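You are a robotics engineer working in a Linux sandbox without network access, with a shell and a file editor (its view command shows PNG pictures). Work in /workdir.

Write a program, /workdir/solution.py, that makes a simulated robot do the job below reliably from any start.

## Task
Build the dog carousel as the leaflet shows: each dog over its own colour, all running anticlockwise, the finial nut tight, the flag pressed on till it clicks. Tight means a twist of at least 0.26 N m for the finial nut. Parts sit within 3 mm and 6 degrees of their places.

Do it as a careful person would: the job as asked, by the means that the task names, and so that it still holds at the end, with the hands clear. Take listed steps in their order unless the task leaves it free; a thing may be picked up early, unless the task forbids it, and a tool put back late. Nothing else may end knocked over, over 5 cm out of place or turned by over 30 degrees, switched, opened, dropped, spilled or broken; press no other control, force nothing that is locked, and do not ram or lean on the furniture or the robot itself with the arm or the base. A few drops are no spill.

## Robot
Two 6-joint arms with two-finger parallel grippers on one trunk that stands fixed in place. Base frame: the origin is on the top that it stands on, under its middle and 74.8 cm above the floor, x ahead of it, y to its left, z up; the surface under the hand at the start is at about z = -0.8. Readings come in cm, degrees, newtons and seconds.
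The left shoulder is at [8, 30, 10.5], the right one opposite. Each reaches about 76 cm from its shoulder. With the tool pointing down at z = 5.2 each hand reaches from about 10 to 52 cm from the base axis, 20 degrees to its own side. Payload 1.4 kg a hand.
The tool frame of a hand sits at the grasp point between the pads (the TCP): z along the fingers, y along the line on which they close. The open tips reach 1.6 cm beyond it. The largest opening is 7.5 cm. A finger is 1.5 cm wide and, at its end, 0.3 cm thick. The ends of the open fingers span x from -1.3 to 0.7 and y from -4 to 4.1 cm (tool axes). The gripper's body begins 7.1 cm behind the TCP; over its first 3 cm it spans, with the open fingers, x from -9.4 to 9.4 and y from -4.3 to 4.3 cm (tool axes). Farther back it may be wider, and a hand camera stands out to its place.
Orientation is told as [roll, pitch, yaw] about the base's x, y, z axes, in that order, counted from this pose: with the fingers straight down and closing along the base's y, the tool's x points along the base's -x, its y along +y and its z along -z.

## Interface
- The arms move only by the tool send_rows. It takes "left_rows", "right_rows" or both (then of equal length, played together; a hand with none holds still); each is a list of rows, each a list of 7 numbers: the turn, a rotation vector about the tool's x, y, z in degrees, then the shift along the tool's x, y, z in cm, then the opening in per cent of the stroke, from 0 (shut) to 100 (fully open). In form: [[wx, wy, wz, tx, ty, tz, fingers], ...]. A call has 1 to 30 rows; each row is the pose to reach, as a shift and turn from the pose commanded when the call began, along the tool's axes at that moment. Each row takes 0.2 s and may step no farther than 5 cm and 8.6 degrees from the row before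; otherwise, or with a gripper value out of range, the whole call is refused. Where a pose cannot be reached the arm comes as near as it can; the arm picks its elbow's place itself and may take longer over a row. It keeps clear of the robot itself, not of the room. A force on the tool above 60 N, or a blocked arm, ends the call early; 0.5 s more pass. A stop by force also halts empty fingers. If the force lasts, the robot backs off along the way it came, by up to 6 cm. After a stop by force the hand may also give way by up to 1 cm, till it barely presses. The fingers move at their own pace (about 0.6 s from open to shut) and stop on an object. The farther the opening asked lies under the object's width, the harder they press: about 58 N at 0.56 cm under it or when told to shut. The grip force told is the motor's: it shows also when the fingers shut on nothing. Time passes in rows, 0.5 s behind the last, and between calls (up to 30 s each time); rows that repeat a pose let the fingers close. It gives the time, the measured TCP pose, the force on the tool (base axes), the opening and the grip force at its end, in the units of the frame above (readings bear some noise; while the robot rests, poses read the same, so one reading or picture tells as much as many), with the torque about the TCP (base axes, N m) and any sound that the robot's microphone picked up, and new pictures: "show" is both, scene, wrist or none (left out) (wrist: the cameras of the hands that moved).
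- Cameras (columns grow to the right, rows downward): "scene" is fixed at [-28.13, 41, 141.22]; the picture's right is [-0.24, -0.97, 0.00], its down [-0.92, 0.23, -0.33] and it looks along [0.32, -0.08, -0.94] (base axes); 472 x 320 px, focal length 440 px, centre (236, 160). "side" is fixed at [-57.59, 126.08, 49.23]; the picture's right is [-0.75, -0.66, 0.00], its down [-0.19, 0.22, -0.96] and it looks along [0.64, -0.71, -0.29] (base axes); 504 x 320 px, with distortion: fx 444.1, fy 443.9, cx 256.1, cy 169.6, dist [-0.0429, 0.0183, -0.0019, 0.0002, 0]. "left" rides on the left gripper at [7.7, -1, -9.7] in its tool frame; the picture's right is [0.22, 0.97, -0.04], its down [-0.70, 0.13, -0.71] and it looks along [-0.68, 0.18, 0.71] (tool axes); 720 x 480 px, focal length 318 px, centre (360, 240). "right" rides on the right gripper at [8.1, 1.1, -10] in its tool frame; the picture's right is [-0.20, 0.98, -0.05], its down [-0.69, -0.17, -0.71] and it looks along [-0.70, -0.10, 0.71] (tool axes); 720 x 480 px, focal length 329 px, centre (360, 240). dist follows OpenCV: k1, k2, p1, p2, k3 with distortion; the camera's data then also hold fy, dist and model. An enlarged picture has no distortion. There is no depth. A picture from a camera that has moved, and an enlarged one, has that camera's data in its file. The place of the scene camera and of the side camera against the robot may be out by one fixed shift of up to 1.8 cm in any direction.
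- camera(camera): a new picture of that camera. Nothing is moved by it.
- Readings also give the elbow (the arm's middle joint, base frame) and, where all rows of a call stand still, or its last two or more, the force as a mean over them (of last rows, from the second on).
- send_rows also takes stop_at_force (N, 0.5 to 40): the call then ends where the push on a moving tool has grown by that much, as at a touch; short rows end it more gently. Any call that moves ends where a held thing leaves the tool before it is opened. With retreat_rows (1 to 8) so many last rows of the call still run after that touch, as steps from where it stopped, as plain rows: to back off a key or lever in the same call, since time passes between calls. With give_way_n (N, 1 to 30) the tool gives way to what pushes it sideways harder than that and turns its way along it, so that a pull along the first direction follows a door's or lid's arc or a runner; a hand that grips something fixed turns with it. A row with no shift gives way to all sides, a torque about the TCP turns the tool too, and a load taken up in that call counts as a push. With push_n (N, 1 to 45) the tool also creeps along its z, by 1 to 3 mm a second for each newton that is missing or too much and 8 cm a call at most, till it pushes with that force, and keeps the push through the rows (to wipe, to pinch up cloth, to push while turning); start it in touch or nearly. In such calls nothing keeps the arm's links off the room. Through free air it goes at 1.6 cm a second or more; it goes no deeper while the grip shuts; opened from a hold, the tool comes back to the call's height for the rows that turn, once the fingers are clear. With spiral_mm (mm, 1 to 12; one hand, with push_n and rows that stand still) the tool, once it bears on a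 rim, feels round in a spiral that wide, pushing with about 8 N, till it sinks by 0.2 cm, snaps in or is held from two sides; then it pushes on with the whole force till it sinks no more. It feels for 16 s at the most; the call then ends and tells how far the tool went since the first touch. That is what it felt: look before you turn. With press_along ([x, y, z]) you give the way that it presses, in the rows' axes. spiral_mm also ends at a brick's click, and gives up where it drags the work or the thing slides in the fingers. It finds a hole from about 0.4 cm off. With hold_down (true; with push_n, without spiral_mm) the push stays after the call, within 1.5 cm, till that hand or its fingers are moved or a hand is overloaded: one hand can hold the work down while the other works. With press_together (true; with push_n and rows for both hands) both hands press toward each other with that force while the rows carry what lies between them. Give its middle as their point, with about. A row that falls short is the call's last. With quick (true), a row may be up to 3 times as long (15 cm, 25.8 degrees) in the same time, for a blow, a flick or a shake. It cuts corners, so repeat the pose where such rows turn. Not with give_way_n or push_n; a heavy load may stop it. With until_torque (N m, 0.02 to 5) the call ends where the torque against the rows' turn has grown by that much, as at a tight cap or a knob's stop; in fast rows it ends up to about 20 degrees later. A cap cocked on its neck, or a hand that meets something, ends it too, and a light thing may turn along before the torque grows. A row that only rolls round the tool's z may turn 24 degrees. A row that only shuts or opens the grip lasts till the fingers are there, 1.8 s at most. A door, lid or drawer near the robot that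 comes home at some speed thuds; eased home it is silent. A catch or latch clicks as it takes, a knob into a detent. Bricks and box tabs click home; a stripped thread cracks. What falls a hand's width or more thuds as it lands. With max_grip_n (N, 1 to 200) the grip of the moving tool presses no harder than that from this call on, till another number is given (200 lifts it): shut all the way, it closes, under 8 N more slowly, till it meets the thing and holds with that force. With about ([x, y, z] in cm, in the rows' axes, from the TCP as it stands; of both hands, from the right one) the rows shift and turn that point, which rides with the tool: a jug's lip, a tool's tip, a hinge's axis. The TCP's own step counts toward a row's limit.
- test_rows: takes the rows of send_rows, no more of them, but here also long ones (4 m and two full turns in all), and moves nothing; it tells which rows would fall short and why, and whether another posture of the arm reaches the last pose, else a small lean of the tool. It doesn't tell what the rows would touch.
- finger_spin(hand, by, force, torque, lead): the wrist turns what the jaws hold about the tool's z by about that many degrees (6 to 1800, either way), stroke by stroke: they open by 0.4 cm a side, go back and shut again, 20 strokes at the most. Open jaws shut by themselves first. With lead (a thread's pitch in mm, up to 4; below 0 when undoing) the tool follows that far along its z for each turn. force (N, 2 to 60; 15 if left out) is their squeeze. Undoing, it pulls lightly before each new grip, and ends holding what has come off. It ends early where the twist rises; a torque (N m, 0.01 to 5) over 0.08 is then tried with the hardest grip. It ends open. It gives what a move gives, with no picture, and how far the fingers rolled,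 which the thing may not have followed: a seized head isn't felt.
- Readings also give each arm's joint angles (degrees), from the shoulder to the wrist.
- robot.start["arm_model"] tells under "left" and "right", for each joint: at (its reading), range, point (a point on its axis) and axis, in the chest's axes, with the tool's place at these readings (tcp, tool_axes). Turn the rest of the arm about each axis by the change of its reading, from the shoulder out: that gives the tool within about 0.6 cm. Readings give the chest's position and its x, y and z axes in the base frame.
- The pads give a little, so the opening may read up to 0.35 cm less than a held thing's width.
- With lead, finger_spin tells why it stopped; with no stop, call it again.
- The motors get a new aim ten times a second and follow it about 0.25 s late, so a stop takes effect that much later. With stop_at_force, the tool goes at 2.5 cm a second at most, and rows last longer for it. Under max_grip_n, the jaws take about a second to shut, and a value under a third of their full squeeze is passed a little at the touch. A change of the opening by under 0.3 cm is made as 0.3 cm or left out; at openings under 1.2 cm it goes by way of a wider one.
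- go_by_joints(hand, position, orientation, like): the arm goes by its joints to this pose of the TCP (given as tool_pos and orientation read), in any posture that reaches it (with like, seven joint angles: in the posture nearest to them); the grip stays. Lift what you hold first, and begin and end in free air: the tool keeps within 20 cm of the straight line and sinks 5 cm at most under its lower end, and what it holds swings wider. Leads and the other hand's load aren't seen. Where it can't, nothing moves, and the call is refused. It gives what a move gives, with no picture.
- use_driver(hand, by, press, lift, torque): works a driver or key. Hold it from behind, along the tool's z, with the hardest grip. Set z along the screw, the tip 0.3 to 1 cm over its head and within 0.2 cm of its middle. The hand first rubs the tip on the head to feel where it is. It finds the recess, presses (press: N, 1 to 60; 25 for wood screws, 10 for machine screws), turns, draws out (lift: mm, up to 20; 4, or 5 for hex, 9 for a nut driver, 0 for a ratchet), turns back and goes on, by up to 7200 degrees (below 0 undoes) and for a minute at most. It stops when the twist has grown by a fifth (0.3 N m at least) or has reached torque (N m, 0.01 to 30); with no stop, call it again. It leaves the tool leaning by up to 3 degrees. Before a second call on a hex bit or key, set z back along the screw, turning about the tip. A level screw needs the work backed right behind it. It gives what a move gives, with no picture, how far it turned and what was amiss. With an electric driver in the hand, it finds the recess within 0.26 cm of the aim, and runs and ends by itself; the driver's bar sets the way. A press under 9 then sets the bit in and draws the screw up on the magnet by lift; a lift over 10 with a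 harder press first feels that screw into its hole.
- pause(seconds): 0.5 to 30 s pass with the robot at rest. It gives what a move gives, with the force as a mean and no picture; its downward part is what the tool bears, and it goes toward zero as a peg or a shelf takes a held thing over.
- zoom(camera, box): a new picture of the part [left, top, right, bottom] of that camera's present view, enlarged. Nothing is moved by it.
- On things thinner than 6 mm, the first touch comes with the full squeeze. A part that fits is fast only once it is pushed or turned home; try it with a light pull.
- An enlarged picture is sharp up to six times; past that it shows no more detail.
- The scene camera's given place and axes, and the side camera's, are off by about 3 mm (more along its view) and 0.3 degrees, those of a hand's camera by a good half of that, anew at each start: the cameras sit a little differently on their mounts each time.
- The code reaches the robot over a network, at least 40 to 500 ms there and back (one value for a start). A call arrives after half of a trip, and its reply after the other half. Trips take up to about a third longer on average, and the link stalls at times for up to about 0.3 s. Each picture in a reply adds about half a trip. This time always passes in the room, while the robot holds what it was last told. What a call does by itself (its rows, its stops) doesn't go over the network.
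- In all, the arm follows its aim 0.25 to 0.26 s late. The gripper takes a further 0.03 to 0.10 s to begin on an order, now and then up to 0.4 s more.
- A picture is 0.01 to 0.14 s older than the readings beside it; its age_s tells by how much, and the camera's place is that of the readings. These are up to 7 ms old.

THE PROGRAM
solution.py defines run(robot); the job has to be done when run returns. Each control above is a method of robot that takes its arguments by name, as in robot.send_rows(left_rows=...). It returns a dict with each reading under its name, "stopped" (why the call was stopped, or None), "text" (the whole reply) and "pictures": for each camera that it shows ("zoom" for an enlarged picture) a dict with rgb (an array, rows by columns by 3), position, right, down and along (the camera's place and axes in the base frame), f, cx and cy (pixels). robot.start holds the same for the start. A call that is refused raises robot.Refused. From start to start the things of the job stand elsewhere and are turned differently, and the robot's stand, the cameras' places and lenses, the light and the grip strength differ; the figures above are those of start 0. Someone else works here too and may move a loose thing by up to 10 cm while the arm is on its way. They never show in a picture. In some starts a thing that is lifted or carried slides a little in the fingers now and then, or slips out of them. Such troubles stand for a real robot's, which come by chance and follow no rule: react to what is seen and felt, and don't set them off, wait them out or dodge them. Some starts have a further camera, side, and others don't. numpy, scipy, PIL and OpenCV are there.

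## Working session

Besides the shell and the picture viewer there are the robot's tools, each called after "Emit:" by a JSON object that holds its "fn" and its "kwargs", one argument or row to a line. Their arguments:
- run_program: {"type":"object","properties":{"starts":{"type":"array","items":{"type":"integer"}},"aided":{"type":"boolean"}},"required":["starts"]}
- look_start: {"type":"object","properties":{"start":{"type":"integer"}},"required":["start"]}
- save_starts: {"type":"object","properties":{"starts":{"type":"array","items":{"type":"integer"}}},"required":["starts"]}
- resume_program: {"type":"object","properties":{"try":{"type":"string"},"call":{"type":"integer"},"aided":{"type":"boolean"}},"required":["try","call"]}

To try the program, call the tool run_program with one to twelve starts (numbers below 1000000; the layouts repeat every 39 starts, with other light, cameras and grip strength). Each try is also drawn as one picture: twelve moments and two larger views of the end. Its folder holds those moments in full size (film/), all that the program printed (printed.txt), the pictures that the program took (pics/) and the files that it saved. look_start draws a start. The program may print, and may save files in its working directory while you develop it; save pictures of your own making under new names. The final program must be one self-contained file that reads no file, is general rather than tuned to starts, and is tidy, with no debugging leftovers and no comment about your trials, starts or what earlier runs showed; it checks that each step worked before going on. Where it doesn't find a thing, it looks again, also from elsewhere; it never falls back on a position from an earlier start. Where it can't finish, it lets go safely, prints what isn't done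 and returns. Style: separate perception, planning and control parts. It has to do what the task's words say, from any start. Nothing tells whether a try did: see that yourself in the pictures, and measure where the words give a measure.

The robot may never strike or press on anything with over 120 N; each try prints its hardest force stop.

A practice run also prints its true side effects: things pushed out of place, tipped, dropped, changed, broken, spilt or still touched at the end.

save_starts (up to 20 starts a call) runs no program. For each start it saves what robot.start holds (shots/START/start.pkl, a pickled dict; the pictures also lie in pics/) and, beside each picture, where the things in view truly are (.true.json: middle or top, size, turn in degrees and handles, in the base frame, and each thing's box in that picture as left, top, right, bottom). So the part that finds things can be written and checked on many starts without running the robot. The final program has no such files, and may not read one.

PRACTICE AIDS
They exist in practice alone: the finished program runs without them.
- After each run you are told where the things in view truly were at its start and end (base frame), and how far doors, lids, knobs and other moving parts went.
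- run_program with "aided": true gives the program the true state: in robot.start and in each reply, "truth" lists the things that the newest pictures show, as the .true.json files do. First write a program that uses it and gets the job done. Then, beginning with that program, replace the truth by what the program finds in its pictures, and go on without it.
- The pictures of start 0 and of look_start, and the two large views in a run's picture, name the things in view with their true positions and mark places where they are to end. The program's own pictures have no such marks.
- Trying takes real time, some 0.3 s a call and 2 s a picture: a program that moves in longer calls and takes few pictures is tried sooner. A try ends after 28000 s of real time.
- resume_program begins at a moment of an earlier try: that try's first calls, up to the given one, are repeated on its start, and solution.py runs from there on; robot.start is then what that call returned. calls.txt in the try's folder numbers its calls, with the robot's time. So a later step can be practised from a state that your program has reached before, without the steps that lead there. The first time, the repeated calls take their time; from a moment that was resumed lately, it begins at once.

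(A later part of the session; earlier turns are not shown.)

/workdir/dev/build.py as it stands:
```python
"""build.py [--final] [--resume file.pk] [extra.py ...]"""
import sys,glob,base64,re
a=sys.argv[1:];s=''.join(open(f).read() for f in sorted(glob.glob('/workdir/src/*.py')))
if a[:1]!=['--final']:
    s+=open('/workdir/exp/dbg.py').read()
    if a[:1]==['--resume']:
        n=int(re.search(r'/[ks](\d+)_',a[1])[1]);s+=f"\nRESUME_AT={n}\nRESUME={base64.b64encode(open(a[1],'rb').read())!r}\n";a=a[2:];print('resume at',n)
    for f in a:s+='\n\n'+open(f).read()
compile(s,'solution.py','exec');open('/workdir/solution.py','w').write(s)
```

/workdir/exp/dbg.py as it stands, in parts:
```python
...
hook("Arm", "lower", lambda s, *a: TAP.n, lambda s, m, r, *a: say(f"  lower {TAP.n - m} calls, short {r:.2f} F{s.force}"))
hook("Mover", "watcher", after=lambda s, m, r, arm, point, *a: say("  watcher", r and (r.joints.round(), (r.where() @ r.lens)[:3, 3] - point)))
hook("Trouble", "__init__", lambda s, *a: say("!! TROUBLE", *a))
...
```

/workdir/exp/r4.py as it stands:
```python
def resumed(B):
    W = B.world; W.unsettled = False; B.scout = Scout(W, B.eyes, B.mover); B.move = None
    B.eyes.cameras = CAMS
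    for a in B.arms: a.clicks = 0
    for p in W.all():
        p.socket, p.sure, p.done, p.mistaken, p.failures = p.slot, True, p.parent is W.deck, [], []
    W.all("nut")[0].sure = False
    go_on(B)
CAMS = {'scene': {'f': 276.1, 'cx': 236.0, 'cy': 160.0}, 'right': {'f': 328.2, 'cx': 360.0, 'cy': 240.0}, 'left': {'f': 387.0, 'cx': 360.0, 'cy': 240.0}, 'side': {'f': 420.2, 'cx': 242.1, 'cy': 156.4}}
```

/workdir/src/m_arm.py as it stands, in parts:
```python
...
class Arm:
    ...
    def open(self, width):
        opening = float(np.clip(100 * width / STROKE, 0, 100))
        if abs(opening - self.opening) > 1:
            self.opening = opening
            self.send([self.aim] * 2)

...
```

```bash
cd /workdir && export OMP_NUM_THREADS=1 && sed -i 's/lambda s, m, r, arm, point, \*a: say("  watcher"/lambda s, m, r, arm, point, *a, **k: say("  watcher"/' exp/dbg.py && sed -n 25,40p m/0/log.txt | cut -c1-200; echo ----; sed -n 270,304p m/3/log.txt | cut -c1-220
```

```text
[75 20s c20]   _refit deck 0.94 n2002 g1 p5 d[ 0.    0.   -0.04 -0.    0.    0.  ]
[75 21s c21]   _refit rack 0.76 n3982 g1 p5 d[0.   0.   0.28 0.53 0.2  0.  ]
[75 22s c22]   _refit column 0.74 n784 g1 p5 d[ 0.  0.  0.  0. -0.  0.]
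[75 23s c22]   _refit blue 0.96 n339 g2 p5 d[ 0.    0.   -0.02 -0.    0.    0.  ]
[75 23s c23]   _refit yellow 0.99 n336 g2 p5 d[0.   0.   0.34 0.   0.   0.  ]
[75 24s c23]   _refit orange 0.84 n277 g2 p5 d[ 0.    0.    0.33 -0.01 -0.    0.  ]
[75 24s c24]   _refit ceiling 0.99 n977 g1 p5 d[ 0.  0.  0.  0. -0.  0.]
[75 24s c24]   _refit roof 0.96 n927 g1 p5 d[ 0.    0.    0.   -0.   -0.01  0.  ]
[75 25s c24]   _refit nut 0.96 n24 g1 p3 d[0. 0. 0. 0. 0. 0.]
[75 25s c25]   _refit flag 0.70 n281 g1 p5 d[-0.   0.   0.1 -0.   0.   0. ]
[75 27s c26]   _refit flag 0.70 n281 g5 p5 d[ 0.  0. -0.  0. -0.  0.]
[75 27s c26] == ADVANCE foot 
[87 28s c28]   find foot None green None red None purple None
[99 30s c29]   find foot None green None red None purple None
[101 30s c29] Traceback (most recent call last):
  File "/workdir/exp/dbg.py", line 136, in run
----
[908 168s c167]   inspect ceiling 0.99 n351 g1 p2 d[ 0.01 -0.01 -0.   -0.   -0.   -0.  ] seat[-164.62   -0.  ]
[908 168s c168] == ADVANCE roof 
[908 168s c168] plan roof [48.46 28.98  0.4 ]y0 left w2.5 lean34 q[  5.  16. 110.  24.  93.   3.] drop0.0 c0.5 
[913 169s c168]   _refit roof 0.98 n125 g1 p1 d[ 0.    0.    0.   -0.01  0.    0.  ] hand[ 0.   -0.   -0.01]
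[916 170s c169]   _refit roof 1.00 n239 g1 p1 d[ 0.    0.    0.   -0.02 -0.01  0.  ] hand[ 0.    0.   -0.02]
[922 170s c169]   ## grasp roof [-0.19  0.05  0.16]
[923 170s c169]   shut 2.4392153903715164 None
[927 170s c169]   watcher (array([ 53.,  57.,  41.,   4.,  65., -89.]), array([ 11.32, -33.02,   3.63]))
[929 172s c171]   measure roof 0.99 n370 g1 p2 d[ 0.14 -0.26  0.    0.22  0.14  0.15] deck 314/323[-0.02  0.01  0.01] hand[-0.01 -0.01 -0.02]
[933 173s c173]   measure roof 1.00 n384 g1 p2 d[-0.01  0.    0.   -0.    0.    0.  ] deck 314/323[ 0. -0.  0.] hand[-0.01 -0.01 -0.02]
[959 174s c173]   lower 24 calls, short 0.05 F[0. 0. 0.]
[967 174s c173]   lower 8 calls, short -0.01 F[0. 0. 0.]
[967 174s c173]   ## release roof off 0.06 high -0.31 tilt 0.3 yaw -120.0
[971 175s c175]   _refit deck 0.93 n1740 g1 p2 d[ 0.  0.  0. -0. -0.  0.] hand[-0.01 -0.   -0.02]
[971 176s c176]   inspect roof 0.95 n359 g1 p2 d[-0.02 -0.01 -0.   -0.    0.   -0.  ] seat[-120.05   -0.  ]
[971 176s c176] == ADVANCE nut 
[971 177s c176] plan nut [55.1  50.72  0.4 ]y0 left w2.7 lean34 q[-15.  45.  71.  41. 114.  39.] drop0.0 c1.8 
[976 177s c177]   _refit nut 1.00 n68 g1 p1 d[ 0.    0.    0.   -0.01  0.01  0.  ] hand[ 0.   -0.    0.01]
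[980 178s c177]   _refit nut 0.99 n86 g1 p1 d[ 0.    0.    0.    0.   -0.01  0.  ] hand[-0.    0.   -0.01]
[984 178s c177]   ## grasp nut [0.11 0.02 0.11]
[985 178s c177]   shut 2.616369952490459 None
[989 178s c177]   watcher (array([ 53.,  58.,  41.,   4.,  64., -89.]), array([ 11.46, -32.81,   2.98]))
[991 180s c180]   measure nut 0.97 n103 g1 p2 d[ 0.18 -0.02  0.    0.   -0.03  0.03] deck 343/354[-0.02  0.   -0.  ] hand[-0.01 -0.   -0.02]
[996 182s c182]   measure nut 0.97 n104 g1 p2 d[ 0.03 -0.    0.   -0.   -0.    0.  ] deck 356/365[0. 0. 0.] hand[-0.01 -0.01 -0.02]
[1014 183s c182]   lower 12 calls, short -0.07 F[0. 0. 0.]
[1014 183s c182]   ## HIT roof -0.45
[1015 183s c182]   press 9 F[0. 0. 0.] T[0. 0. 0.] err[-0.42 -1.48 -1.15 -2.68] 
[1016 183s c182]   press 9 F[0. 0. 0.] T[0. 0. 0.] err[ 0.97 -1.76 -0.66 -3.24] 
[1016 183s c182]   ## HIT ceiling -0.16
[1017 183s c182]   press 0 F[0. 0. 0.] T[0. 0. 0.] err[ 0.1  -0.22  0.02 -0.68] 
[1017 183s c182]   ## release nut off 2.43 high -4.01 tilt 10.7 yaw 136.1
[1021 185s c184]   _refit deck 0.88 n1732 g1 p2 d[ 0.    0.   -0.    0.01  0.    0.  ] hand[-0.02 -0.01 -0.03]
[1021 185s c185]   inspect nut 0.03 n141 g1 p2 d[ 0.    0.01  0.    0.   -0.   -0.14] seat[136.22  -0.14]
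[1024 186s c185] Traceback (most recent call last):
  File "/workdir/exp/dbg.py", line 136, in run
```

```bash
cd /workdir && python3 dev/build.py --resume runs/017_start9/k0989_nut.pk exp/r4.py && ls -la solution.py
```

```text
resume at 989
-rw-r--r-- 1 agent agent 16826499 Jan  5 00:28 solution.py
```

Emit:
{"fn": "resume_program", "kwargs": {
  "try": "017_start9",
  "call": 989,
  "aided": true
}}

```text
start 9: the program ran to its end; ended at 3289 s after 1460 calls; force stops 0; side effects: none; picture: runs/022_start9/film.png
truly, at the start (base frame, cm): carousel deck middle [34.0, 29.5, 8.1], turned 77.0 degrees; column foot middle [31.7, 44.0, -0.4], turned 139.0 degrees; carousel column middle [35.5, 62.2, 3.6], turned 11.0 degrees; carousel ceiling middle [45.1, 48.5, 0.6], turned -83.0 degrees; striped carousel roof middle [44.5, 6.2, 1.4], turned -82.0 degrees; carousel pole middle [21.2, 52.8, 5.0], turned -25.0 degrees; red card dog middle [16.2, 23.0, 0.5], turned 156.0 degrees; carousel pole middle [22.6, 49.5, 5.0], turned -102.0 degrees; orange card dog middle [20.0, 36.3, 0.5], turned 73.0 degrees; carousel pole middle [23.9, 46.3, 5.0], turned 18.0 degrees; yellow card dog middle [26.0, 7.9, 0.5], turned -100.0 degrees; carousel pole middle [24.5, 54.1, 5.0], turned -162.0 degrees; green card dog middle [17.6, 2.0, 0.5], turned -49.0 degrees; carousel pole middle [25.8, 50.9, 5.0], turned -131.0 degrees; blue card dog middle [31.8, 5.5, 0.5], turned 27.0 degrees; carousel pole middle [27.2, 47.6, 5.0], turned 67.0 degrees
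truly, at the end (base frame, cm): carousel deck middle [33.2, 29.5, 8.1], turned 76.0 degrees; column foot middle [33.2, 29.5, 1.6], turned 140.0 degrees; carousel column middle [33.2, 29.5, 6.5], turned -50.0 degrees; carousel ceiling middle [33.2, 29.5, 11.3], turned -98.0 degrees; striped carousel roof middle [33.2, 29.5, 13.6], turned -52.0 degrees; red card dog middle [38.4, 28.6, 4.0], turned 77.0 degrees; carousel pole middle [29.6, 25.7, 5.1], turned 116.0 degrees; orange card dog middle [36.6, 33.6, 4.0], turned 133.0 degrees; carousel pole middle [28.0, 30.5, 5.1], turned -34.0 degrees; yellow card dog middle [31.3, 34.5, 4.0], turned -165.0 degrees; carousel pole middle [38.4, 28.5, 5.1], turned 118.0 degrees; green card dog middle [28.0, 30.4, 4.0], turned -107.0 degrees; carousel pole middle [35.0, 24.5, 5.1], turned 132.0 degrees; blue card dog middle [29.7, 25.5, 4.0], turned -47.0 degrees; purple card dog middle [35.1, 24.5, 4.0], turned 15.0 degrees; finial nut middle [33.2, 29.5, 17.1], turned 57.0 degrees
Trying again: the finial nut does not get tight
Trying again: the finial nut does not get tight
Trying again: the finial nut does not get tight
Giving up the flag could not be mounted
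['flag']
calls 2449 wall 4108 cpu 230
```

```bash
cd /workdir; head -c 9000 runs/022_start9/log.txt | cut -c1-190
```

```text
[989 0s c0] == ADVANCE nut 
[992 5s c1]   watcher (array([-52., -39., 129.,  82.,  79., -45.]), array([-17.08,   5.29,  18.44]))
[994 6s c1]   watcher (array([-52., -39., 129.,  82.,  79., -45.]), array([-17.08,   5.29,  18.44]))
[995 6s c1]   _refit nut 0.11 n356 g1 p2 d[-0.    0.    3.95  0.16  0.15  0.  ] hand[-0.03 -0.04  0.13]
[995 7s c2]   _refit nut 0.37 n406 g5 p2 d[124.02 -73.92 -57.12  -0.28   0.67  -1.8 ] hand[0.11 0.04 0.12]
[995 8s c2] plan nut [18.77 29.28  0.4 ]y0 left w2.6 lean22 q[ -16.  -25.  150.   61.   67. -102.] drop0.0 c2.3 
[1000 13s c3]   _refit nut 0.97 n65 g1 p1 d[ 0.    0.    0.   -0.19 -0.19  0.  ] hand[0.05 0.05 0.09]
[1005 16s c3]   _refit nut 0.97 n80 g1 p1 d[ 0.    0.    0.    0.06 -0.03  0.  ] hand[-0.01  0.01  0.16]
[1012 20s c3]   shut 2.48 44.9
[1016 30s c4]   watcher (array([ 49.,  -8., 124.,  23.,  71., -99.]), array([  3.37, -38.48,   0.55]))
[1018 34s c5]   measure nut 0.88 n91 g1 p2 d[ 0.41 -0.94 -0.01 -0.01 -0.01 -0.16] deck 224/302[1.1  0.07 0.04] hand[-0.12  0.07  0.25]
[1024 41s c7]   measure nut 0.89 n94 g1 p2 d[-0.31  0.42  0.   -0.02 -0.01  0.  ] deck 231/294[-0.78  0.01 -0.01] hand[-0.11  0.1   0.25]
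[1042 79s c8]   lower 16 calls, short 0.48 F[-4.6  0.5 -1. ]
[1043 83s c8]   press 9 F[-1.5  0.8  6.3] T[ 0.24  0.11 -0.01] err[ 0.04 -0.05  0.02 -0.06] 
[1044 105s c8]   press 9 F[-0.8 -2.2  6.8] T[ 0.17 -0.05  0.09] err[ 0.3  -0.06 -0.03 -0.08] 
[1045 109s c8]   press 0 F[-0.6 -1.4  1.2] T[ 0.12 -0.06  0.03] err[ 0.04  0.05 -0.07  0.06] 
[1049 115s c9]   _refit deck 0.55 n1642 g1 p2 d[ 0.    0.   -0.12  0.04 -0.08  0.  ] hand[-0.12  0.12  0.27]
[1049 116s c10]   inspect nut 0.83 n139 g1 p2 d[ 0.09 -0.05 -0.   -0.01 -0.    0.03] seat[59.73  0.51]
[1049 116s c10] == ADVANCE nut deck
[1049 117s c10] plan nut [33.56 28.52 17.68]y47 left w2.6 lean28 q[  7.  -8.  99.  71. 111.  56.] drop0.0 c0.6 
[1052 121s c11]   watcher (array([ 40.,  36.,  62.,  14.,  47., -87.]), array([ 22.88, -23.26,   7.66]))
[1054 124s c12]   _refit deck 0.54 n1489 g1 p2 d[ 0.    0.    0.13  0.2  -0.14  0.  ] hand[ 0.13 -0.1   0.27]
[1054 125s c13]   inspect nut 0.87 n143 g1 p2 d[ 0.12 -0.05 -0.   -0.02 -0.    0.02] seat[59.73  0.53]
[1058 129s c15]   _refit deck 0.55 n1542 g1 p2 d[ 0.    0.   -0.4   0.03  0.04  0.  ] hand[ 0.13 -0.14  0.26]
[1058 130s c15]   inspect nut 0.85 n124 g1 p2 d[ 0.05 -0.04  0.   -0.01  0.01  0.  ] seat[59.73  0.54]
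[1064 138s c15]   shut 2.48 45.5
[1065 141s c16]   press 9 F[0.  0.4 6.9] T[ 0.18  0.19 -0.02] err[-0.11 -0.09 -0.06 -0.1 ] 
[1066 163s c16]   press 9 F[-2.1 -1.3  6.5] T[ 0.11 -0.21  0.07] err[-0.05 -0.26 -0.2  -0.17] 
[1067 166s c16]   press 0 F[0.7 0.3 2.1] T[-0.02  0.02  0.03] err[ 0.    0.02 -0.1   0.08] 
[1071 173s c17]   _refit deck 0.54 n1541 g1 p2 d[ 0.    0.    0.25 -0.04 -0.1   0.  ] hand[0.14 0.01 0.26]
[1071 173s c18]   inspect nut 0.87 n101 g1 p2 d[ 0.02 -0.   -0.    0.    0.01  0.03] seat[59.73  0.57]
[1073 181s c18]   shut 2.48 45.6
[1074 185s c18]   press 9 F[2.9 0.4 9.8] T[-0.1  -0.07  0.07] err[ 0.09 -0.1  -0.04 -0.09] 
[1075 221s c18]   press 9 F[-2.9 -2.9  5.4] T[ 0.   -0.14  0.09] err[-0.04 -0.25 -0.03 -0.14] 
[1076 224s c18]   press 0 F[-1.  -0.8 -0.5] T[-0.05  0.01  0.02] err[-0.15  0.01 -0.18  0.09] 
[1080 231s c20]   _refit deck 0.56 n1535 g1 p2 d[ 0.    0.   -0.13 -0.05 -0.03  0.  ] hand[0.14 0.03 0.29]
[1080 231s c21]   inspect nut 0.89 n101 g1 p2 d[ 0.04  0.    0.    0.    0.01 -0.04] seat[59.73  0.53]
[1085 241s c21]   shut 2.48 44.7
[1086 245s c21]   press 9 F[-2.2  0.4  7.3] T[-0.16 -0.29  0.05] err[-0.01 -0.13 -0.15 -0.1 ] 
[1087 280s c21]   press 9 F[-4.3 -3.1  3.3] T[ 0.12 -0.13  0.11] err[ 0.49 -0.31  0.11 -0.19] 
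[1088 283s c21]   press 0 F[ 0.2  0.  -0.6] T[ 0.05 -0.14  0.  ] err[ 0.    0.   -0.09  0.11] 
[1092 291s c23]   _refit deck 0.54 n1550 g1 p2 d[ 0.    0.    0.24 -0.02 -0.03  0.  ] hand[0.14 0.03 0.28]
[1092 292s c24]   inspect nut 0.86 n104 g1 p2 d[-0.    0.01  0.    0.    0.01 -0.01] seat[59.73  0.52]
[1095 299s c24]   shut 2.48 44.9
[1096 303s c24]   press 9 F[-2.1 -0.4  7.1] T[0.25 0.05 0.05] err[-0.01 -0.05 -0.02 -0.11] 
[1097 327s c24]   press 9 F[-3.6 -2.2  5.2] T[-0.02 -0.18  0.06] err[ 0.33 -0.33  0.02 -0.16] 
[1098 331s c24]   press 0 F[-0.4  1.1  2.5] T[ 0.02 -0.1  -0.02] err[-0.15  0.03 -0.14  0.09] 
[1102 338s c26]   _refit deck 0.53 n1540 g1 p2 d[ 0.    0.    0.04 -0.02  0.01  0.  ] hand[0.14 0.02 0.3 ]
[1102 338s c27]   inspect nut 0.91 n101 g1 p2 d[ 0.01  0.   -0.   -0.01  0.01 -0.03] seat[59.73  0.49]
[1106 345s c27]   shut 2.48 44.7
[1107 349s c27]   press 9 F[-1.4  1.7  5.6] T[0.07 0.01 0.02] err[ 0.09 -0.06  0.   -0.11] 
[1108 383s c27]   press 9 F[-2.3 -1.6  6.2] T[ 0.09 -0.29  0.  ] err[ 0.13 -0.21 -0.02 -0.11] 
[1109 386s c27]   press 0 F[-2.5  0.2  0. ] T[ 0.03 -0.13  0.04] err[-0.05  0.02 -0.07  0.08] 
[1113 393s c29]   _refit deck 0.53 n1538 g1 p2 d[ 0.    0.    0.01 -0.    0.02  0.  ] hand[0.13 0.02 0.28]
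[1113 394s c29]   inspect nut 0.87 n103 g1 p2 d[-0.   -0.    0.    0.    0.   -0.03] seat[59.73  0.46]
[1115 402s c30]   shut 2.45 45.2
[1116 406s c30]   press 9 F[ 1.7 -0.8 11.4] T[-0.1  -0.21 -0.01] err[ 0.14 -0.07 -0.04 -0.09] 
[1117 439s c30]   press 9 F[-2.4 -1.7  3.7] T[-0.14 -0.13  0.09] err[ 0.61 -0.28  0.05 -0.15] 
[1118 443s c30]   press 0 F[-2.  -0.6 -0.1] T[-0.02 -0.15  0.05] err[ 0.1   0.04 -0.07  0.1 ] 
[1122 450s c31]   _refit deck 0.54 n1538 g1 p2 d[ 0.    0.    0.05 -0.   -0.03  0.  ] hand[0.13 0.03 0.3 ]
[1122 451s c32]   inspect nut 0.86 n106 g1 p2 d[-0.   -0.04  0.   -0.   -0.   -0.04] seat[59.73  0.42]
[1126 458s c32]   shut 2.51 45.2
[1127 461s c32]   press 9 F[ 0.2 -0.3  8. ] T[-0.06 -0.17  0.01] err[ 0.19 -0.06  0.05 -0.11] 
[1128 497s c32]   press 9 F[-2.9 -1.8  6.8] T[ 0.06 -0.05  0.07] err[ 0.54 -0.22  0.04 -0.15] 
[1129 501s c32]   press 0 F[3.4 0.4 2.3] T[ 0.02 -0.11 -0.05] err[ 0.05 -0.03 -0.1   0.08] 
[1133 508s c34]   _refit deck 0.53 n1544 g1 p2 d[ 0.    0.    0.48  0.01 -0.01  0.  ] hand[0.13 0.03 0.27]
[1133 509s c35]   inspect nut 0.88 n104 g1 p2 d[ 0.   -0.02  0.    0.    0.   -0.03] seat[59.73  0.39]
[1135 516s c35]   shut 2.48 45.0
[1136 520s c35]   press 9 F[ 0.5 -1.   6.9] T[ 0.27  0.18 -0.02] err[-0.05 -0.04 -0.04 -0.07] 
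[1137 548s c35]   press 9 F[-3.8 -2.1  6.3] T[ 0.09 -0.33  0.05] err[ 0.29 -0.29  0.04 -0.1 ] 
[1138 552s c35]   press 0 F[-0.4 -1.1  0.1] T[ 0.09 -0.18  0.03] err[ 0.    0.02 -0.03  0.11] 
[1142 559s c37]   _refit deck 0.53 n1543 g1 p2 d[ 0.    0.   -0.03 -0.01  0.02  0.  ] hand[0.13 0.01 0.27]
[1142 560s c37]   inspect nut 0.88 n103 g1 p2 d[-0.   -0.01  0.   -0.    0.   -0.03] seat[59.73  0.36]
[1147 568s c38]   shut 2.51 44.9
[1148 571s c38]   press 9 F[ 1.1 -1.   7.3] T[ 0.26  0.13 -0.03] err[-0.15 -0.07 -0.11 -0.12] 
[1149 597s c38]   press 9 F[-3.1 -2.4  6.3] T[ 0.07 -0.15  0.04] err[ 0.19 -0.34  0.05 -0.14] 
[1150 600s c38]   press 0 F[-2.8 -0.3 -1.7] T[ 0.03  0.12 -0.01] err[-0.1   0.01 -0.13  0.09] 
[1154 607s c39]   _refit deck 0.53 n1535 g1 p2 d[ 0.    0.   -0.03  0.   -0.01  0.  ] hand[0.12 0.03 0.28]
[1154 608s c40]   inspect nut 0.91 n103 g1 p2 d[ 0.01 -0.01 -0.    0.   -0.01 -0.05] seat[59.73  0.3 ]
[1156 614s c40]   shut 2.48 45.4
[1157 618s c40]   press 9 F[ 0.9 -0.4  9.9] T[-0.11 -0.24 -0.05] err[-0.06 -0.06 -0.09 -0.06] 
[1158 627s c40]   > send_rows stopped in row 5 (left hand): the torque grew by the amount asked; the commanded pose is now the measured one
[1158 627s c40]   press 9 F[-0.3 -0.3 -0.1] T[ 0.04 -0.02 -0.04] err[100.9   -0.49  -1.03   0.04] stopped in row 5 (left hand): the torque grew by the amount asked; the commanded pose is now
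[1160 630s c40] plan nut [33.65 28.28 17.48]y48t0.4 left w2.6 lean22 q[ 2. -8. 99. 68. 96. 23.] drop0.0 c0.3 
[1163 635s c41]   watcher (array([ 63.,  10., 108.,  20.,  85., -89.]), array([  1.87, -28.68,   1.29]))
[1165 638s c42]   _refit deck 0.58 n1636 g1 p2 d[ 0.    0.    1.34 -0.    0.31  0.  ] hand[-0.04  0.07  0.28]
[1165 639s c43]   inspect nut 0.78 n130 g1 p2 d[ 0.02 -0.01  0.   -0.   -0.01 -0.  ] seat[59.73  0.3 ]
[1169 645s c45]   _refit deck 0.58 n1706 g1 p2 d[ 0.    0.   -0.28 -0.03 -0.    0.  ] hand[-0.03  0.11  0.25]
[1169 646s c46]   inspect nut 0.84 n123 g1 p2 d[ 0.01  0.02  0.    0.01 -0.   -0.05] seat[59.73  0.25]
[1175 654s c47]   shut 2.51 44.6
[1176 661s c47]   press 22 F[ 2.   0.5 20.3] T[ 0.17 -0.07 -0.03] err[-0.43 -0.35 -0.04 -0.38] 
[1177 664s c47]   press 22 F[ 1.7 -0.2 20.8] T[0.2  0.02 0.09] err[-0.12 -0.35  0.02 -0.38] 
[1178 668s c47]   press 22 F[ 0.7  0.6 19.1] T[ 0.08 -0.16  0.1 ] err[ 0.28 -0.27 -0.01 -0.33] 
[1179 671s c47]   press 22 F[ 1.4 -1.6 19.3] T[ 0.24 -0.13  0.08] err[-0.09 -0.28  0.03 -0.35] 
[1180 674s c47]   press 22 F[ 1.1 -1.2 19.8] T[ 0.12 -0.05  0.13] err[ 0.25 -0.31  0.04 -0.38] 
[1181 677s c47]   press 22 F[ 2.2  0.  19.9] T[ 0.12 -0.06  0.14] err[ 0.25 -0.29  0.03 -0.36] 
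[1182 680s c47]   press 22 F[ 0.9 -0.6 18.6] T[ 0.05 -0.08  0.14] err[ 0.29 -0.24  0.03 -0.35] 
[1183 684s c47]   press 22 F[ 1.3 -0.4 20.2] T
```

View /workdir/runs/022_start9/film.png

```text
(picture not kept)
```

```bash
cd /workdir && grep -v "press\|_refit deck\|watcher\|shut" runs/022_start9/log.txt | sed -n '30,400p' | sed -e 's/n[0-9]* g1 p2 d\[[^]]*\]//' | cut -c1-170 | head -150
```

```text
[1315 1141s c56]   inspect nut 0.89  seat[59.73  0.24]
[1365 1304s c60]   inspect nut 0.86  seat[59.73  0.25]
[1365 1304s c60] !! TROUBLE the finial nut does not get tight
[1367 1306s c60] == ADVANCE nut deck
[1367 1307s c60] plan nut [33.55 28.5  17.42]y48t0.4 left w2.6 lean28 q[  7.  -8. 100.  71. 111.  57.] drop0.0 c0.7 
[1372 1315s c63]   inspect nut 0.87  seat[59.73  0.22]
[1376 1321s c65]   inspect nut 0.87  seat[59.73  0.21]
[1390 1369s c68]   inspect nut 0.91  seat[59.73  0.21]
[1399 1417s c71]   inspect nut 0.89  seat[59.73  0.2 ]
[1408 1471s c74]   inspect nut 0.90  seat[59.73  0.19]
[1420 1528s c77]   inspect nut 0.85  seat[59.73  0.18]
[1431 1600s c80]   inspect nut 0.83  seat[59.73  0.16]
[1443 1669s c82]   inspect nut 0.85  seat[59.73  0.16]
[1455 1733s c85]   inspect nut 0.85  seat[59.73  0.16]
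[1460 1750s c85]   > send_rows stopped in row 3 (left hand): the torque grew by the amount asked; the commanded pose is now the measured one
[1462 1753s c86] plan nut [33.44 28.29 17.33]y48t0.5 left w2.6 lean22 q[  2.  -9. 100.  68.  96.  23.] drop0.0 c0.4 
[1467 1764s c88]   inspect nut 0.83  seat[59.73  0.1 ]
[1473 1772s c91]   inspect nut 0.81  seat[59.73  0.13]
[1522 1936s c94]   inspect nut 0.78  seat[59.73  0.13]
[1570 2108s c98]   inspect nut 0.81  seat[59.73  0.11]
[1618 2288s c101]   inspect nut 0.80  seat[59.73  0.14]
[1666 2470s c104]   inspect nut 0.78  seat[59.73  0.14]
[1666 2470s c104] !! TROUBLE the finial nut does not get tight
[1668 2472s c104] == ADVANCE nut deck
[1668 2473s c105] plan nut [33.3  28.49 17.32]y51t0.5 left w2.6 lean28 q[  7.  -8. 100.  72. 112.  60.] drop0.0 c0.9 
[1673 2484s c107]   inspect nut 0.88  seat[59.73  0.09]
[1677 2491s c110]   inspect nut 0.87  seat[59.73  0.11]
[1683 2512s c110]   > send_rows stopped in row 3 (left hand): the torque grew by the amount asked; the commanded pose is now the measured one
[1685 2516s c111] plan nut [33.33 28.44 17.28]y50t0.5 left w2.6 lean22 q[  2.  -9. 100.  68.  96.  26.] drop0.0 c0.4 
[1690 2527s c113]   inspect nut 0.86  seat[59.73  0.1 ]
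[1694 2533s c116]   inspect nut 0.84  seat[59.73  0.12]
[1744 2714s c119]   inspect nut 0.83  seat[59.73  0.14]
[1792 2892s c122]   inspect nut 0.83  seat[59.73  0.14]
[1839 3048s c125]   inspect nut 0.87  seat[59.73  0.13]
[1888 3193s c128]   inspect nut 0.85  seat[59.73  0.13]
[1888 3193s c128] !! TROUBLE the finial nut does not get tight
[1890 3196s c128] == ADVANCE nut deck
[1890 3196s c129] plan nut [32.93 28.53 17.31]y49t0.6 left w2.6 lean28 q[  7.  -9. 101.  72. 111.  58.] drop0.0 c0.8 
[1895 3207s c131]   inspect nut 0.90  seat[59.73  0.08]
[1900 3213s c133]   inspect nut 0.85  seat[59.73  0.1 ]
[1906 3230s c133]   > send_rows stopped in row 3 (left hand): the torque grew by the amount asked; the commanded pose is now the measured one
[1908 3233s c133] plan nut [33.01 28.49 17.27]y47t0.5 left w2.6 lean22 q[  1. -10. 101.  68.  95.  22.] drop0.0 c0.4 
[1913 3243s c136]   inspect nut 0.82  seat[59.73  0.1 ]
[1917 3249s c139]   inspect nut 0.87  seat[59.73  0.12]
[1966 3392s c142]   inspect nut 0.83  seat[59.73  0.14]
[2014 3547s c145]   inspect nut 0.80  seat[59.73  0.15]
[2058 3686s c146] == ADVANCE flag 
[2058 3690s c149] plan flag [47.25 27.31  1.17]y8t90.0 left w1.5 lean10 q[  4.  35.  83.  59.  78. -73.] drop0.0 c1.8 RELAY [41.89 19.7   1.17]y88t90.0
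[2062 3696s c150]   _refit flag 0.94 n71 g1 p1 d[-0.    0.   -0.36  0.01 -0.03  0.  ] hand[-0.    0.01  0.17]
[2065 3699s c151]   _refit flag 0.92 n87 g1 p1 d[ 0.   -0.    0.29  0.03 -0.03  0.  ] hand[-0.01  0.01  0.16]
[2081 3723s c151]   lower 6 calls, short 0.03 F[-4.2  0.5  1.5]
[2083 3725s c151] == ADVANCE flag 
[2089 3730s c152]   _refit flag 0.72  hand[ 0.14  0.03 -0.1 ]
[2089 3731s c153]   _refit flag 0.71 n438 g5 p2 d[ 0.   -0.    0.01 -0.11 -0.02  0.  ] hand[ 0.04  0.01 -0.1 ]
[2089 3734s c156] plan flag [41.34 19.6   1.17]y88t90.0 left w1.5 lean10 q[13. 26. 98. 46. 90. 16.] drop0.0 c1.5 RELAY [36.   15.73  1.17]y68t90.0
[2093 3740s c157]   _refit flag 0.76 n71 g1 p1 d[-0.    0.    0.47  0.26 -0.01  0.  ] hand[-0.06 -0.    0.03]
[2096 3742s c158]   _refit flag 0.65 n88 g1 p1 d[ 0.   -0.    0.47  0.13  0.04  0.  ] hand[-0.03 -0.01  0.2 ]
[2111 3756s c158]   lower 4 calls, short -0.04 F[-6.8  2.3 -0.4]
[2113 3757s c158] == ADVANCE flag 
[2120 3763s c159]   _refit flag 0.81  hand[0.07 0.05 0.2 ]
[2120 3765s c160]   _refit flag 0.81 n476 g5 p2 d[-0.    0.    0.01 -0.11  0.04  0.  ] hand[-0.02  0.08  0.2 ]
[2120 3768s c163] plan flag [35.46 15.9   1.17]y68t90.0 left w1.5 lean10 q[ 22.  17. 110.  42.  88.   5.] drop0.0 c1.4 RELAY [34.5  15.73  1.17]y68t90.0
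[2124 3774s c164]   _refit flag 0.93 n71 g1 p1 d[-0.    0.    0.47  0.07  0.05  0.  ] hand[-0.02 -0.01  0.15]
[2128 3777s c165]   _refit flag 0.93 n88 g1 p1 d[-0.   -0.   -0.15  0.   -0.01  0.  ] hand[-0.    0.    0.21]
[2147 3793s c165]   lower 5 calls, short -0.11 F[-1.8  0.8  0.5]
[2149 3794s c165] == ADVANCE flag 
[2156 3801s c166]   _refit flag 0.74  hand[-0.    0.08  0.21]
[2156 3802s c167]   _refit flag 0.74 n454 g5 p2 d[-0.    0.    0.01 -0.01  0.04  0.  ] hand[-0.01  0.11  0.21]
[2156 3806s c171] plan flag [34.42 15.87  1.17]y70t90.0 left w1.5 lean4 q[ 23.  21. 106.  49.  88.   7.] drop0.0 c1.4 RELAY [33.   15.73  1.17]y68t90.0
[2160 3812s c171]   _refit flag 0.91 n74 g1 p1 d[ 0.    0.    0.39  0.02 -0.    0.  ] hand[-0.01 -0.    0.13]
[2163 3814s c172]   _refit flag 0.92 n89 g1 p1 d[-0.   -0.   -0.14  0.07  0.01  0.  ] hand[-0.02 -0.    0.2 ]
[2182 3832s c172]   lower 5 calls, short -0.00 F[-5.5  1.5  1.3]
[2184 3833s c172] == ADVANCE flag 
[2191 3839s c173]   _refit flag 0.73  hand[0.   0.08 0.19]
[2191 3840s c174]   _refit flag 0.73 n436 g5 p2 d[-0.   -0.    0.   -0.01  0.03  0.  ] hand[-0.01  0.1   0.19]
[2191 3844s c178] plan flag [32.95 15.85  1.17]y69t90.0 left w1.5 lean4 q[ 24.  18. 109.  48.  88.   7.] drop0.0 c1.3 RELAY [37.5  15.73  1.17]y68t90.0
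[2195 3849s c178]   _refit flag 0.91 n75 g1 p1 d[ 0.    0.    0.46  0.02 -0.    0.  ] hand[-0.01 -0.    0.14]
[2199 3852s c179]   _refit flag 0.91 n89 g1 p1 d[ 0.   -0.   -0.09  0.09 -0.01  0.  ] hand[-0.02  0.    0.24]
[2217 3864s c179]   lower 5 calls, short -0.07 F[-3.3  0.6  1.5]
[2219 3865s c179] == ADVANCE flag 
[2226 3870s c180]   _refit flag 0.56  hand[0.   0.06 0.2 ]
[2226 3871s c181]   _refit flag 0.56 n455 g5 p2 d[-0.    0.   -0.   -0.05 -0.01  0.  ] hand[-0.04  0.06  0.2 ]
[2226 3875s c184] plan flag [37.28 15.73  1.17]y67t90.0 left w1.5 lean10 q[ 21.  21. 106.  44.  88.   4.] drop0.0 c1.4 RELAY [36.   15.73  1.17]y68t90.0
[2230 3880s c185]   _refit flag 0.76 n71 g1 p1 d[ 0.   -0.    0.26 -0.02  0.07  0.  ] hand[ 0.01 -0.02 -0.02]
[2233 3882s c185]   _refit flag 0.67 n88 g1 p1 d[-0.   -0.    0.07 -0.   -0.02  0.  ] hand[-0.    0.    0.02]
[2247 3893s c186]   lower 5 calls, short -0.05 F[ 3.  -1.3  1.8]
[2249 3894s c186] == ADVANCE flag 
[2256 3899s c186]   _refit flag 0.73  hand[-0.06  0.17  0.24]
[2256 3901s c188]   _refit flag 0.73 n460 g5 p2 d[ 0.   -0.   -0.02 -0.01 -0.03  0.  ] hand[-0.06  0.14  0.23]
[2256 3904s c191] plan flag [35.97 15.61  1.17]y68t90.0 left w1.5 lean10 q[ 22.  18. 109.  43.  88.   5.] drop0.0 c1.4 RELAY [34.5  15.73  1.17]y68t90.0
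[2260 3910s c192]   _refit flag 0.77 n71 g1 p1 d[0.   0.   0.32 0.03 0.09 0.  ] hand[-0.01 -0.03 -0.01]
[2263 3913s c192]   _refit flag 0.70 n88 g1 p1 d[ 0.   -0.    0.23  0.04  0.05  0.  ] hand[-0.01 -0.01  0.11]
[2278 3924s c192]   lower 4 calls, short -0.03 F[-3.1  0.8  0.4]
[2280 3926s c192] == ADVANCE flag 
[2287 3932s c193]   _refit flag 0.67  hand[-0.07  0.1   0.21]
[2287 3933s c194]   _refit flag 0.67 n429 g5 p2 d[ 0.   -0.   -0.01  0.04  0.01  0.  ] hand[-0.02  0.11  0.21]
[2287 3937s c198] plan flag [34.73 15.83  1.17]y67t90.0 left w1.5 lean10 q[ 23.  16. 112.  42.  88.   4.] drop0.0 c1.4 RELAY [33.   15.73  1.17]y68t90.0
[2291 3943s c199]   _refit flag 0.76 n71 g1 p1 d[-0.    0.    0.49 -0.01 -0.01  0.  ] hand[ 0.   -0.    0.02]
[2294 3945s c199]   _refit flag 0.67 n88 g1 p1 d[ 0.    0.    0.08  0.05 -0.04  0.  ] hand[-0.01  0.01  0.18]
[2311 3960s c199]   lower 6 calls, short -0.09 F[ 2.8 -0.6  1.8]
[2313 3962s c199] == ADVANCE flag 
[2320 3968s c200]   _refit flag 0.72  hand[-0.02  0.08  0.22]
[2320 3969s c201]   _refit flag 0.68 n441 g5 p2 d[-0.    0.   -0.04  0.02  0.02  0.  ] hand[-0.01  0.09  0.22]
[2320 3973s c205] plan flag [33.1  15.83  1.17]y68t90.0 left w1.5 lean4 q[ 24.  18. 109.  48.  88.   6.] drop0.0 c1.4 RELAY [33.   15.73  1.17]y68t90.0
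[2324 3979s c206]   _refit flag 0.77 n74 g1 p1 d[-0.    0.    0.15 -0.04  0.02  0.  ] hand[ 0.01 -0.01 -0.03]
[2327 3982s c206]   _refit flag 0.70 n89 g1 p1 d[ 0.    0.    0.03  0.05 -0.13  0.  ] hand[-0.01  0.03  0.16]
[2343 3995s c207]   lower 4 calls, short -0.03 F[-1.7  0.9  0.6]
[2345 3997s c207] == ADVANCE flag 
[2352 4004s c207]   _refit flag 0.73  hand[0.04 0.07 0.18]
[2352 4005s c209]   _refit flag 0.73 n440 g5 p2 d[-0.   -0.    0.01 -0.03  0.04  0.  ] hand[0.01 0.1  0.18]
[2352 4009s c212] plan flag [32.85 15.93  1.17]y68t90.0 left w1.5 lean4 q[ 24.  18. 110.  48.  88.   7.] drop0.0 c1.4 RELAY [31.5  14.23  1.17]y68t90.0
[2356 4015s c213]   _refit flag 0.91 n75 g1 p1 d[0.   0.   0.36 0.01 0.   0.  ] hand[-0.   -0.    0.14]
[2361 4019s c214]   _refit flag 0.93 n88 g1 p1 d[ 0.   -0.   -0.31  0.06 -0.04  0.  ] hand[-0.01  0.01  0.2 ]
[2381 4036s c214]   lower 9 calls, short -0.05 F[-5.   2.8 -1.2]
[2383 4037s c214] == ADVANCE flag 
[2390 4044s c215]   _refit flag 0.73  hand[-0.08  0.12  0.15]
[2390 4045s c216]   _refit flag 0.73 n447 g5 p2 d[-0.   -0.   -0.01  0.06 -0.01  0.  ] hand[-0.02  0.11  0.16]
[2390 4049s c220] plan flag [31.79 14.11  1.17]y70t90.0 left w1.5 lean10 q[ 28.  12. 117.  41.  89.  13.] drop0.0 c1.5 RELAY [30.   14.23  1.17]y68t90.0
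[2394 4056s c221]   _refit flag 0.94 n71 g1 p1 d[-0.   -0.    0.08  0.07  0.01  0.  ] hand[-0.02 -0.    0.2 ]
[2398 4059s c221]   _refit flag 0.94 n88 g1 p1 d[-0.   -0.   -0.15  0.   -0.13  0.  ] hand[-0.    0.03  0.2 ]
[2412 4071s c221]   lower 4 calls, short -0.22 F[ 1.7 -2.1  1.9]
[2414 4073s c221] == ADVANCE flag 
[2420 4077s c222]   _refit flag 0.77  hand[ 0.03 -0.02  0.19]
[2420 4078s c223]   _refit flag 0.76 n404 g5 p2 d[-0.    0.    0.   -0.02  0.02  0.  ] hand[ 0.01 -0.01  0.19]
[2420 4083s c228] plan flag [29.89 14.33  1.17]y68t90.0 left w1.5 lean10 q[ 29.   9. 121.  40.  89.  12.] drop0.0 c1.5 RELAY [28.5  14.23  1.17]y68t90.0
[2424 4088s c228]   _refit flag 0.94 n71 g1 p1 d[-0.   -0.    0.18  0.03 -0.01  0.  ] hand[-0.01  0.    0.17]
[2427 4090s c229]   _refit flag 0.93 n88 g1 p1 d[ 0.    0.   -0.11  0.02 -0.09  0.  ] hand[-0.    0.02  0.22]
[2443 4102s c229]   lower 5 calls, short -0.08 F[ 2.7 -2.2  0.1]
[2445 4104s c229] !! TROUBLE the flag could not be mounted
[2446 4106s c229]   > send_rows left hand out of reach, approached as far as the arm can: row 22 (row 22: joint 4 at its end (1 is at the shoulder); short by 0.4 cm and 1
[2446 4106s c229] !! TROUBLE the left arm was stopped: out of reach
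[2449 4108s c229] END
```

```bash
cd /workdir && cat > /tmp/a.py <<'E'
import re,numpy as np
cur=[];out=[]
for l in open('runs/022_start9/log.txt'):
    m=re.match(r'\[(\d+).*press (\d+) F\[(.*)\] T\[(.*)\] err\[(.*?)\]',l)
    if not m:continue
    n,f=int(m[1]),int(m[2]);F,T,e=[np.array(m[k].split(),float) for k in(3,4,5)]
    if f==22:cur.append((n,F[2],T[2],e[0]))
    elif cur:
        c=np.array(cur);print(int(c[0,0]),len(c),'Fz %.0f'%c[:,1].mean(),'T',' '.join('%.0f'%(100*t) for t in c[:,2]),'| err',c[-1,3]);cur=[]
E
python3 /tmp/a.py
```

```text
1176 40 Fz 18 T -3 9 10 8 13 14 14 6 17 0 12 12 14 13 8 12 9 10 12 8 20 16 12 12 14 10 10 8 12 5 12 12 11 10 10 14 12 12 12 10 | err 0.51
1223 40 Fz 19 T 0 10 14 10 12 9 10 16 8 13 18 12 14 11 12 11 14 12 10 6 9 11 17 11 9 19 17 8 12 8 10 15 20 8 9 10 12 12 14 11 | err 0.68
1271 40 Fz 18 T -5 10 13 12 15 16 17 9 10 12 18 11 11 12 7 20 17 13 6 13 9 13 11 8 15 11 16 10 5 9 12 15 13 12 2 15 16 13 8 -1 | err 0.28
1321 40 Fz 19 T -3 9 13 17 15 14 16 13 10 16 13 8 13 12 7 10 15 15 13 11 10 13 5 10 10 10 9 16 13 2 6 12 13 11 7 9 8 11 -2 13 | err 0.71
1478 40 Fz 19 T 2 7 12 16 11 6 16 10 16 18 14 18 16 13 14 18 15 11 12 11 14 7 15 14 12 12 13 12 12 13 14 10 8 15 12 14 13 8 13 12 | err 0.68
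1526 40 Fz 19 T 8 12 10 18 18 8 15 11 13 14 14 7 15 13 15 11 16 14 13 12 23 16 15 11 11 13 14 20 13 14 14 21 11 7 15 14 14 12 14 11 | err 0.18
1574 40 Fz 18 T 5 15 20 17 15 18 17 13 18 12 13 17 15 16 6 16 19 14 18 22 16 10 15 16 10 12 16 13 14 11 10 6 14 17 22 13 11 10 15 17 | err 0.24
1622 40 Fz 17 T -3 9 16 22 11 12 10 15 18 15 17 33 29 29 33 29 40 35 40 36 45 33 32 29 34 32 26 38 35 30 32 37 37 39 39 29 40 41 36 36 | err 2.07
1700 40 Fz 18 T 12 23 21 34 38 39 38 33 30 31 34 30 35 37 34 39 35 47 36 33 33 35 41 41 39 48 39 36 37 35 49 39 42 43 38 49 44 44 43 39 | err 2.38
1748 40 Fz 17 T -4 18 41 50 42 49 39 35 32 32 37 33 37 33 36 44 30 33 34 30 38 46 47 40 35 38 33 35 39 40 37 41 39 40 43 43 50 42 41 41 | err 2.73
1795 40 Fz 17 T 2 21 45 39 46 34 41 41 42 31 34 41 39 40 36 39 30 22 33 37 34 37 45 38 40 36 38 35 33 30 35 38 42 50 45 41 51 44 42 38 | err 2.52
1844 40 Fz 17 T 2 28 46 36 39 38 45 30 42 37 38 26 30 29 26 29 33 29 37 36 35 38 43 40 32 36 43 33 34 31 39 31 35 39 36 38 35 46 35 39 | err 2.29
1922 40 Fz 18 T -5 17 34 39 39 40 40 44 36 37 36 41 39 36 32 33 36 37 35 38 39 34 35 25 30 34 34 34 35 38 37 40 42 39 50 32 43 42 46 41 | err 2.65
1970 40 Fz 17 T -4 20 38 37 39 42 39 37 34 35 34 42 38 38 28 32 29 32 36 36 40 40 38 35 32 33 39 36 35 29 43 47 37 50 39 37 38 39 41 41 | err 2.29
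2020 36 Fz 17 T 3 27 34 46 49 41 30 33 41 27 31 23 31 33 39 38 39 37 38 41 41 37 42 39 41 33 49 41 45 50 38 36 40 45 47 49 | err 3.13
```

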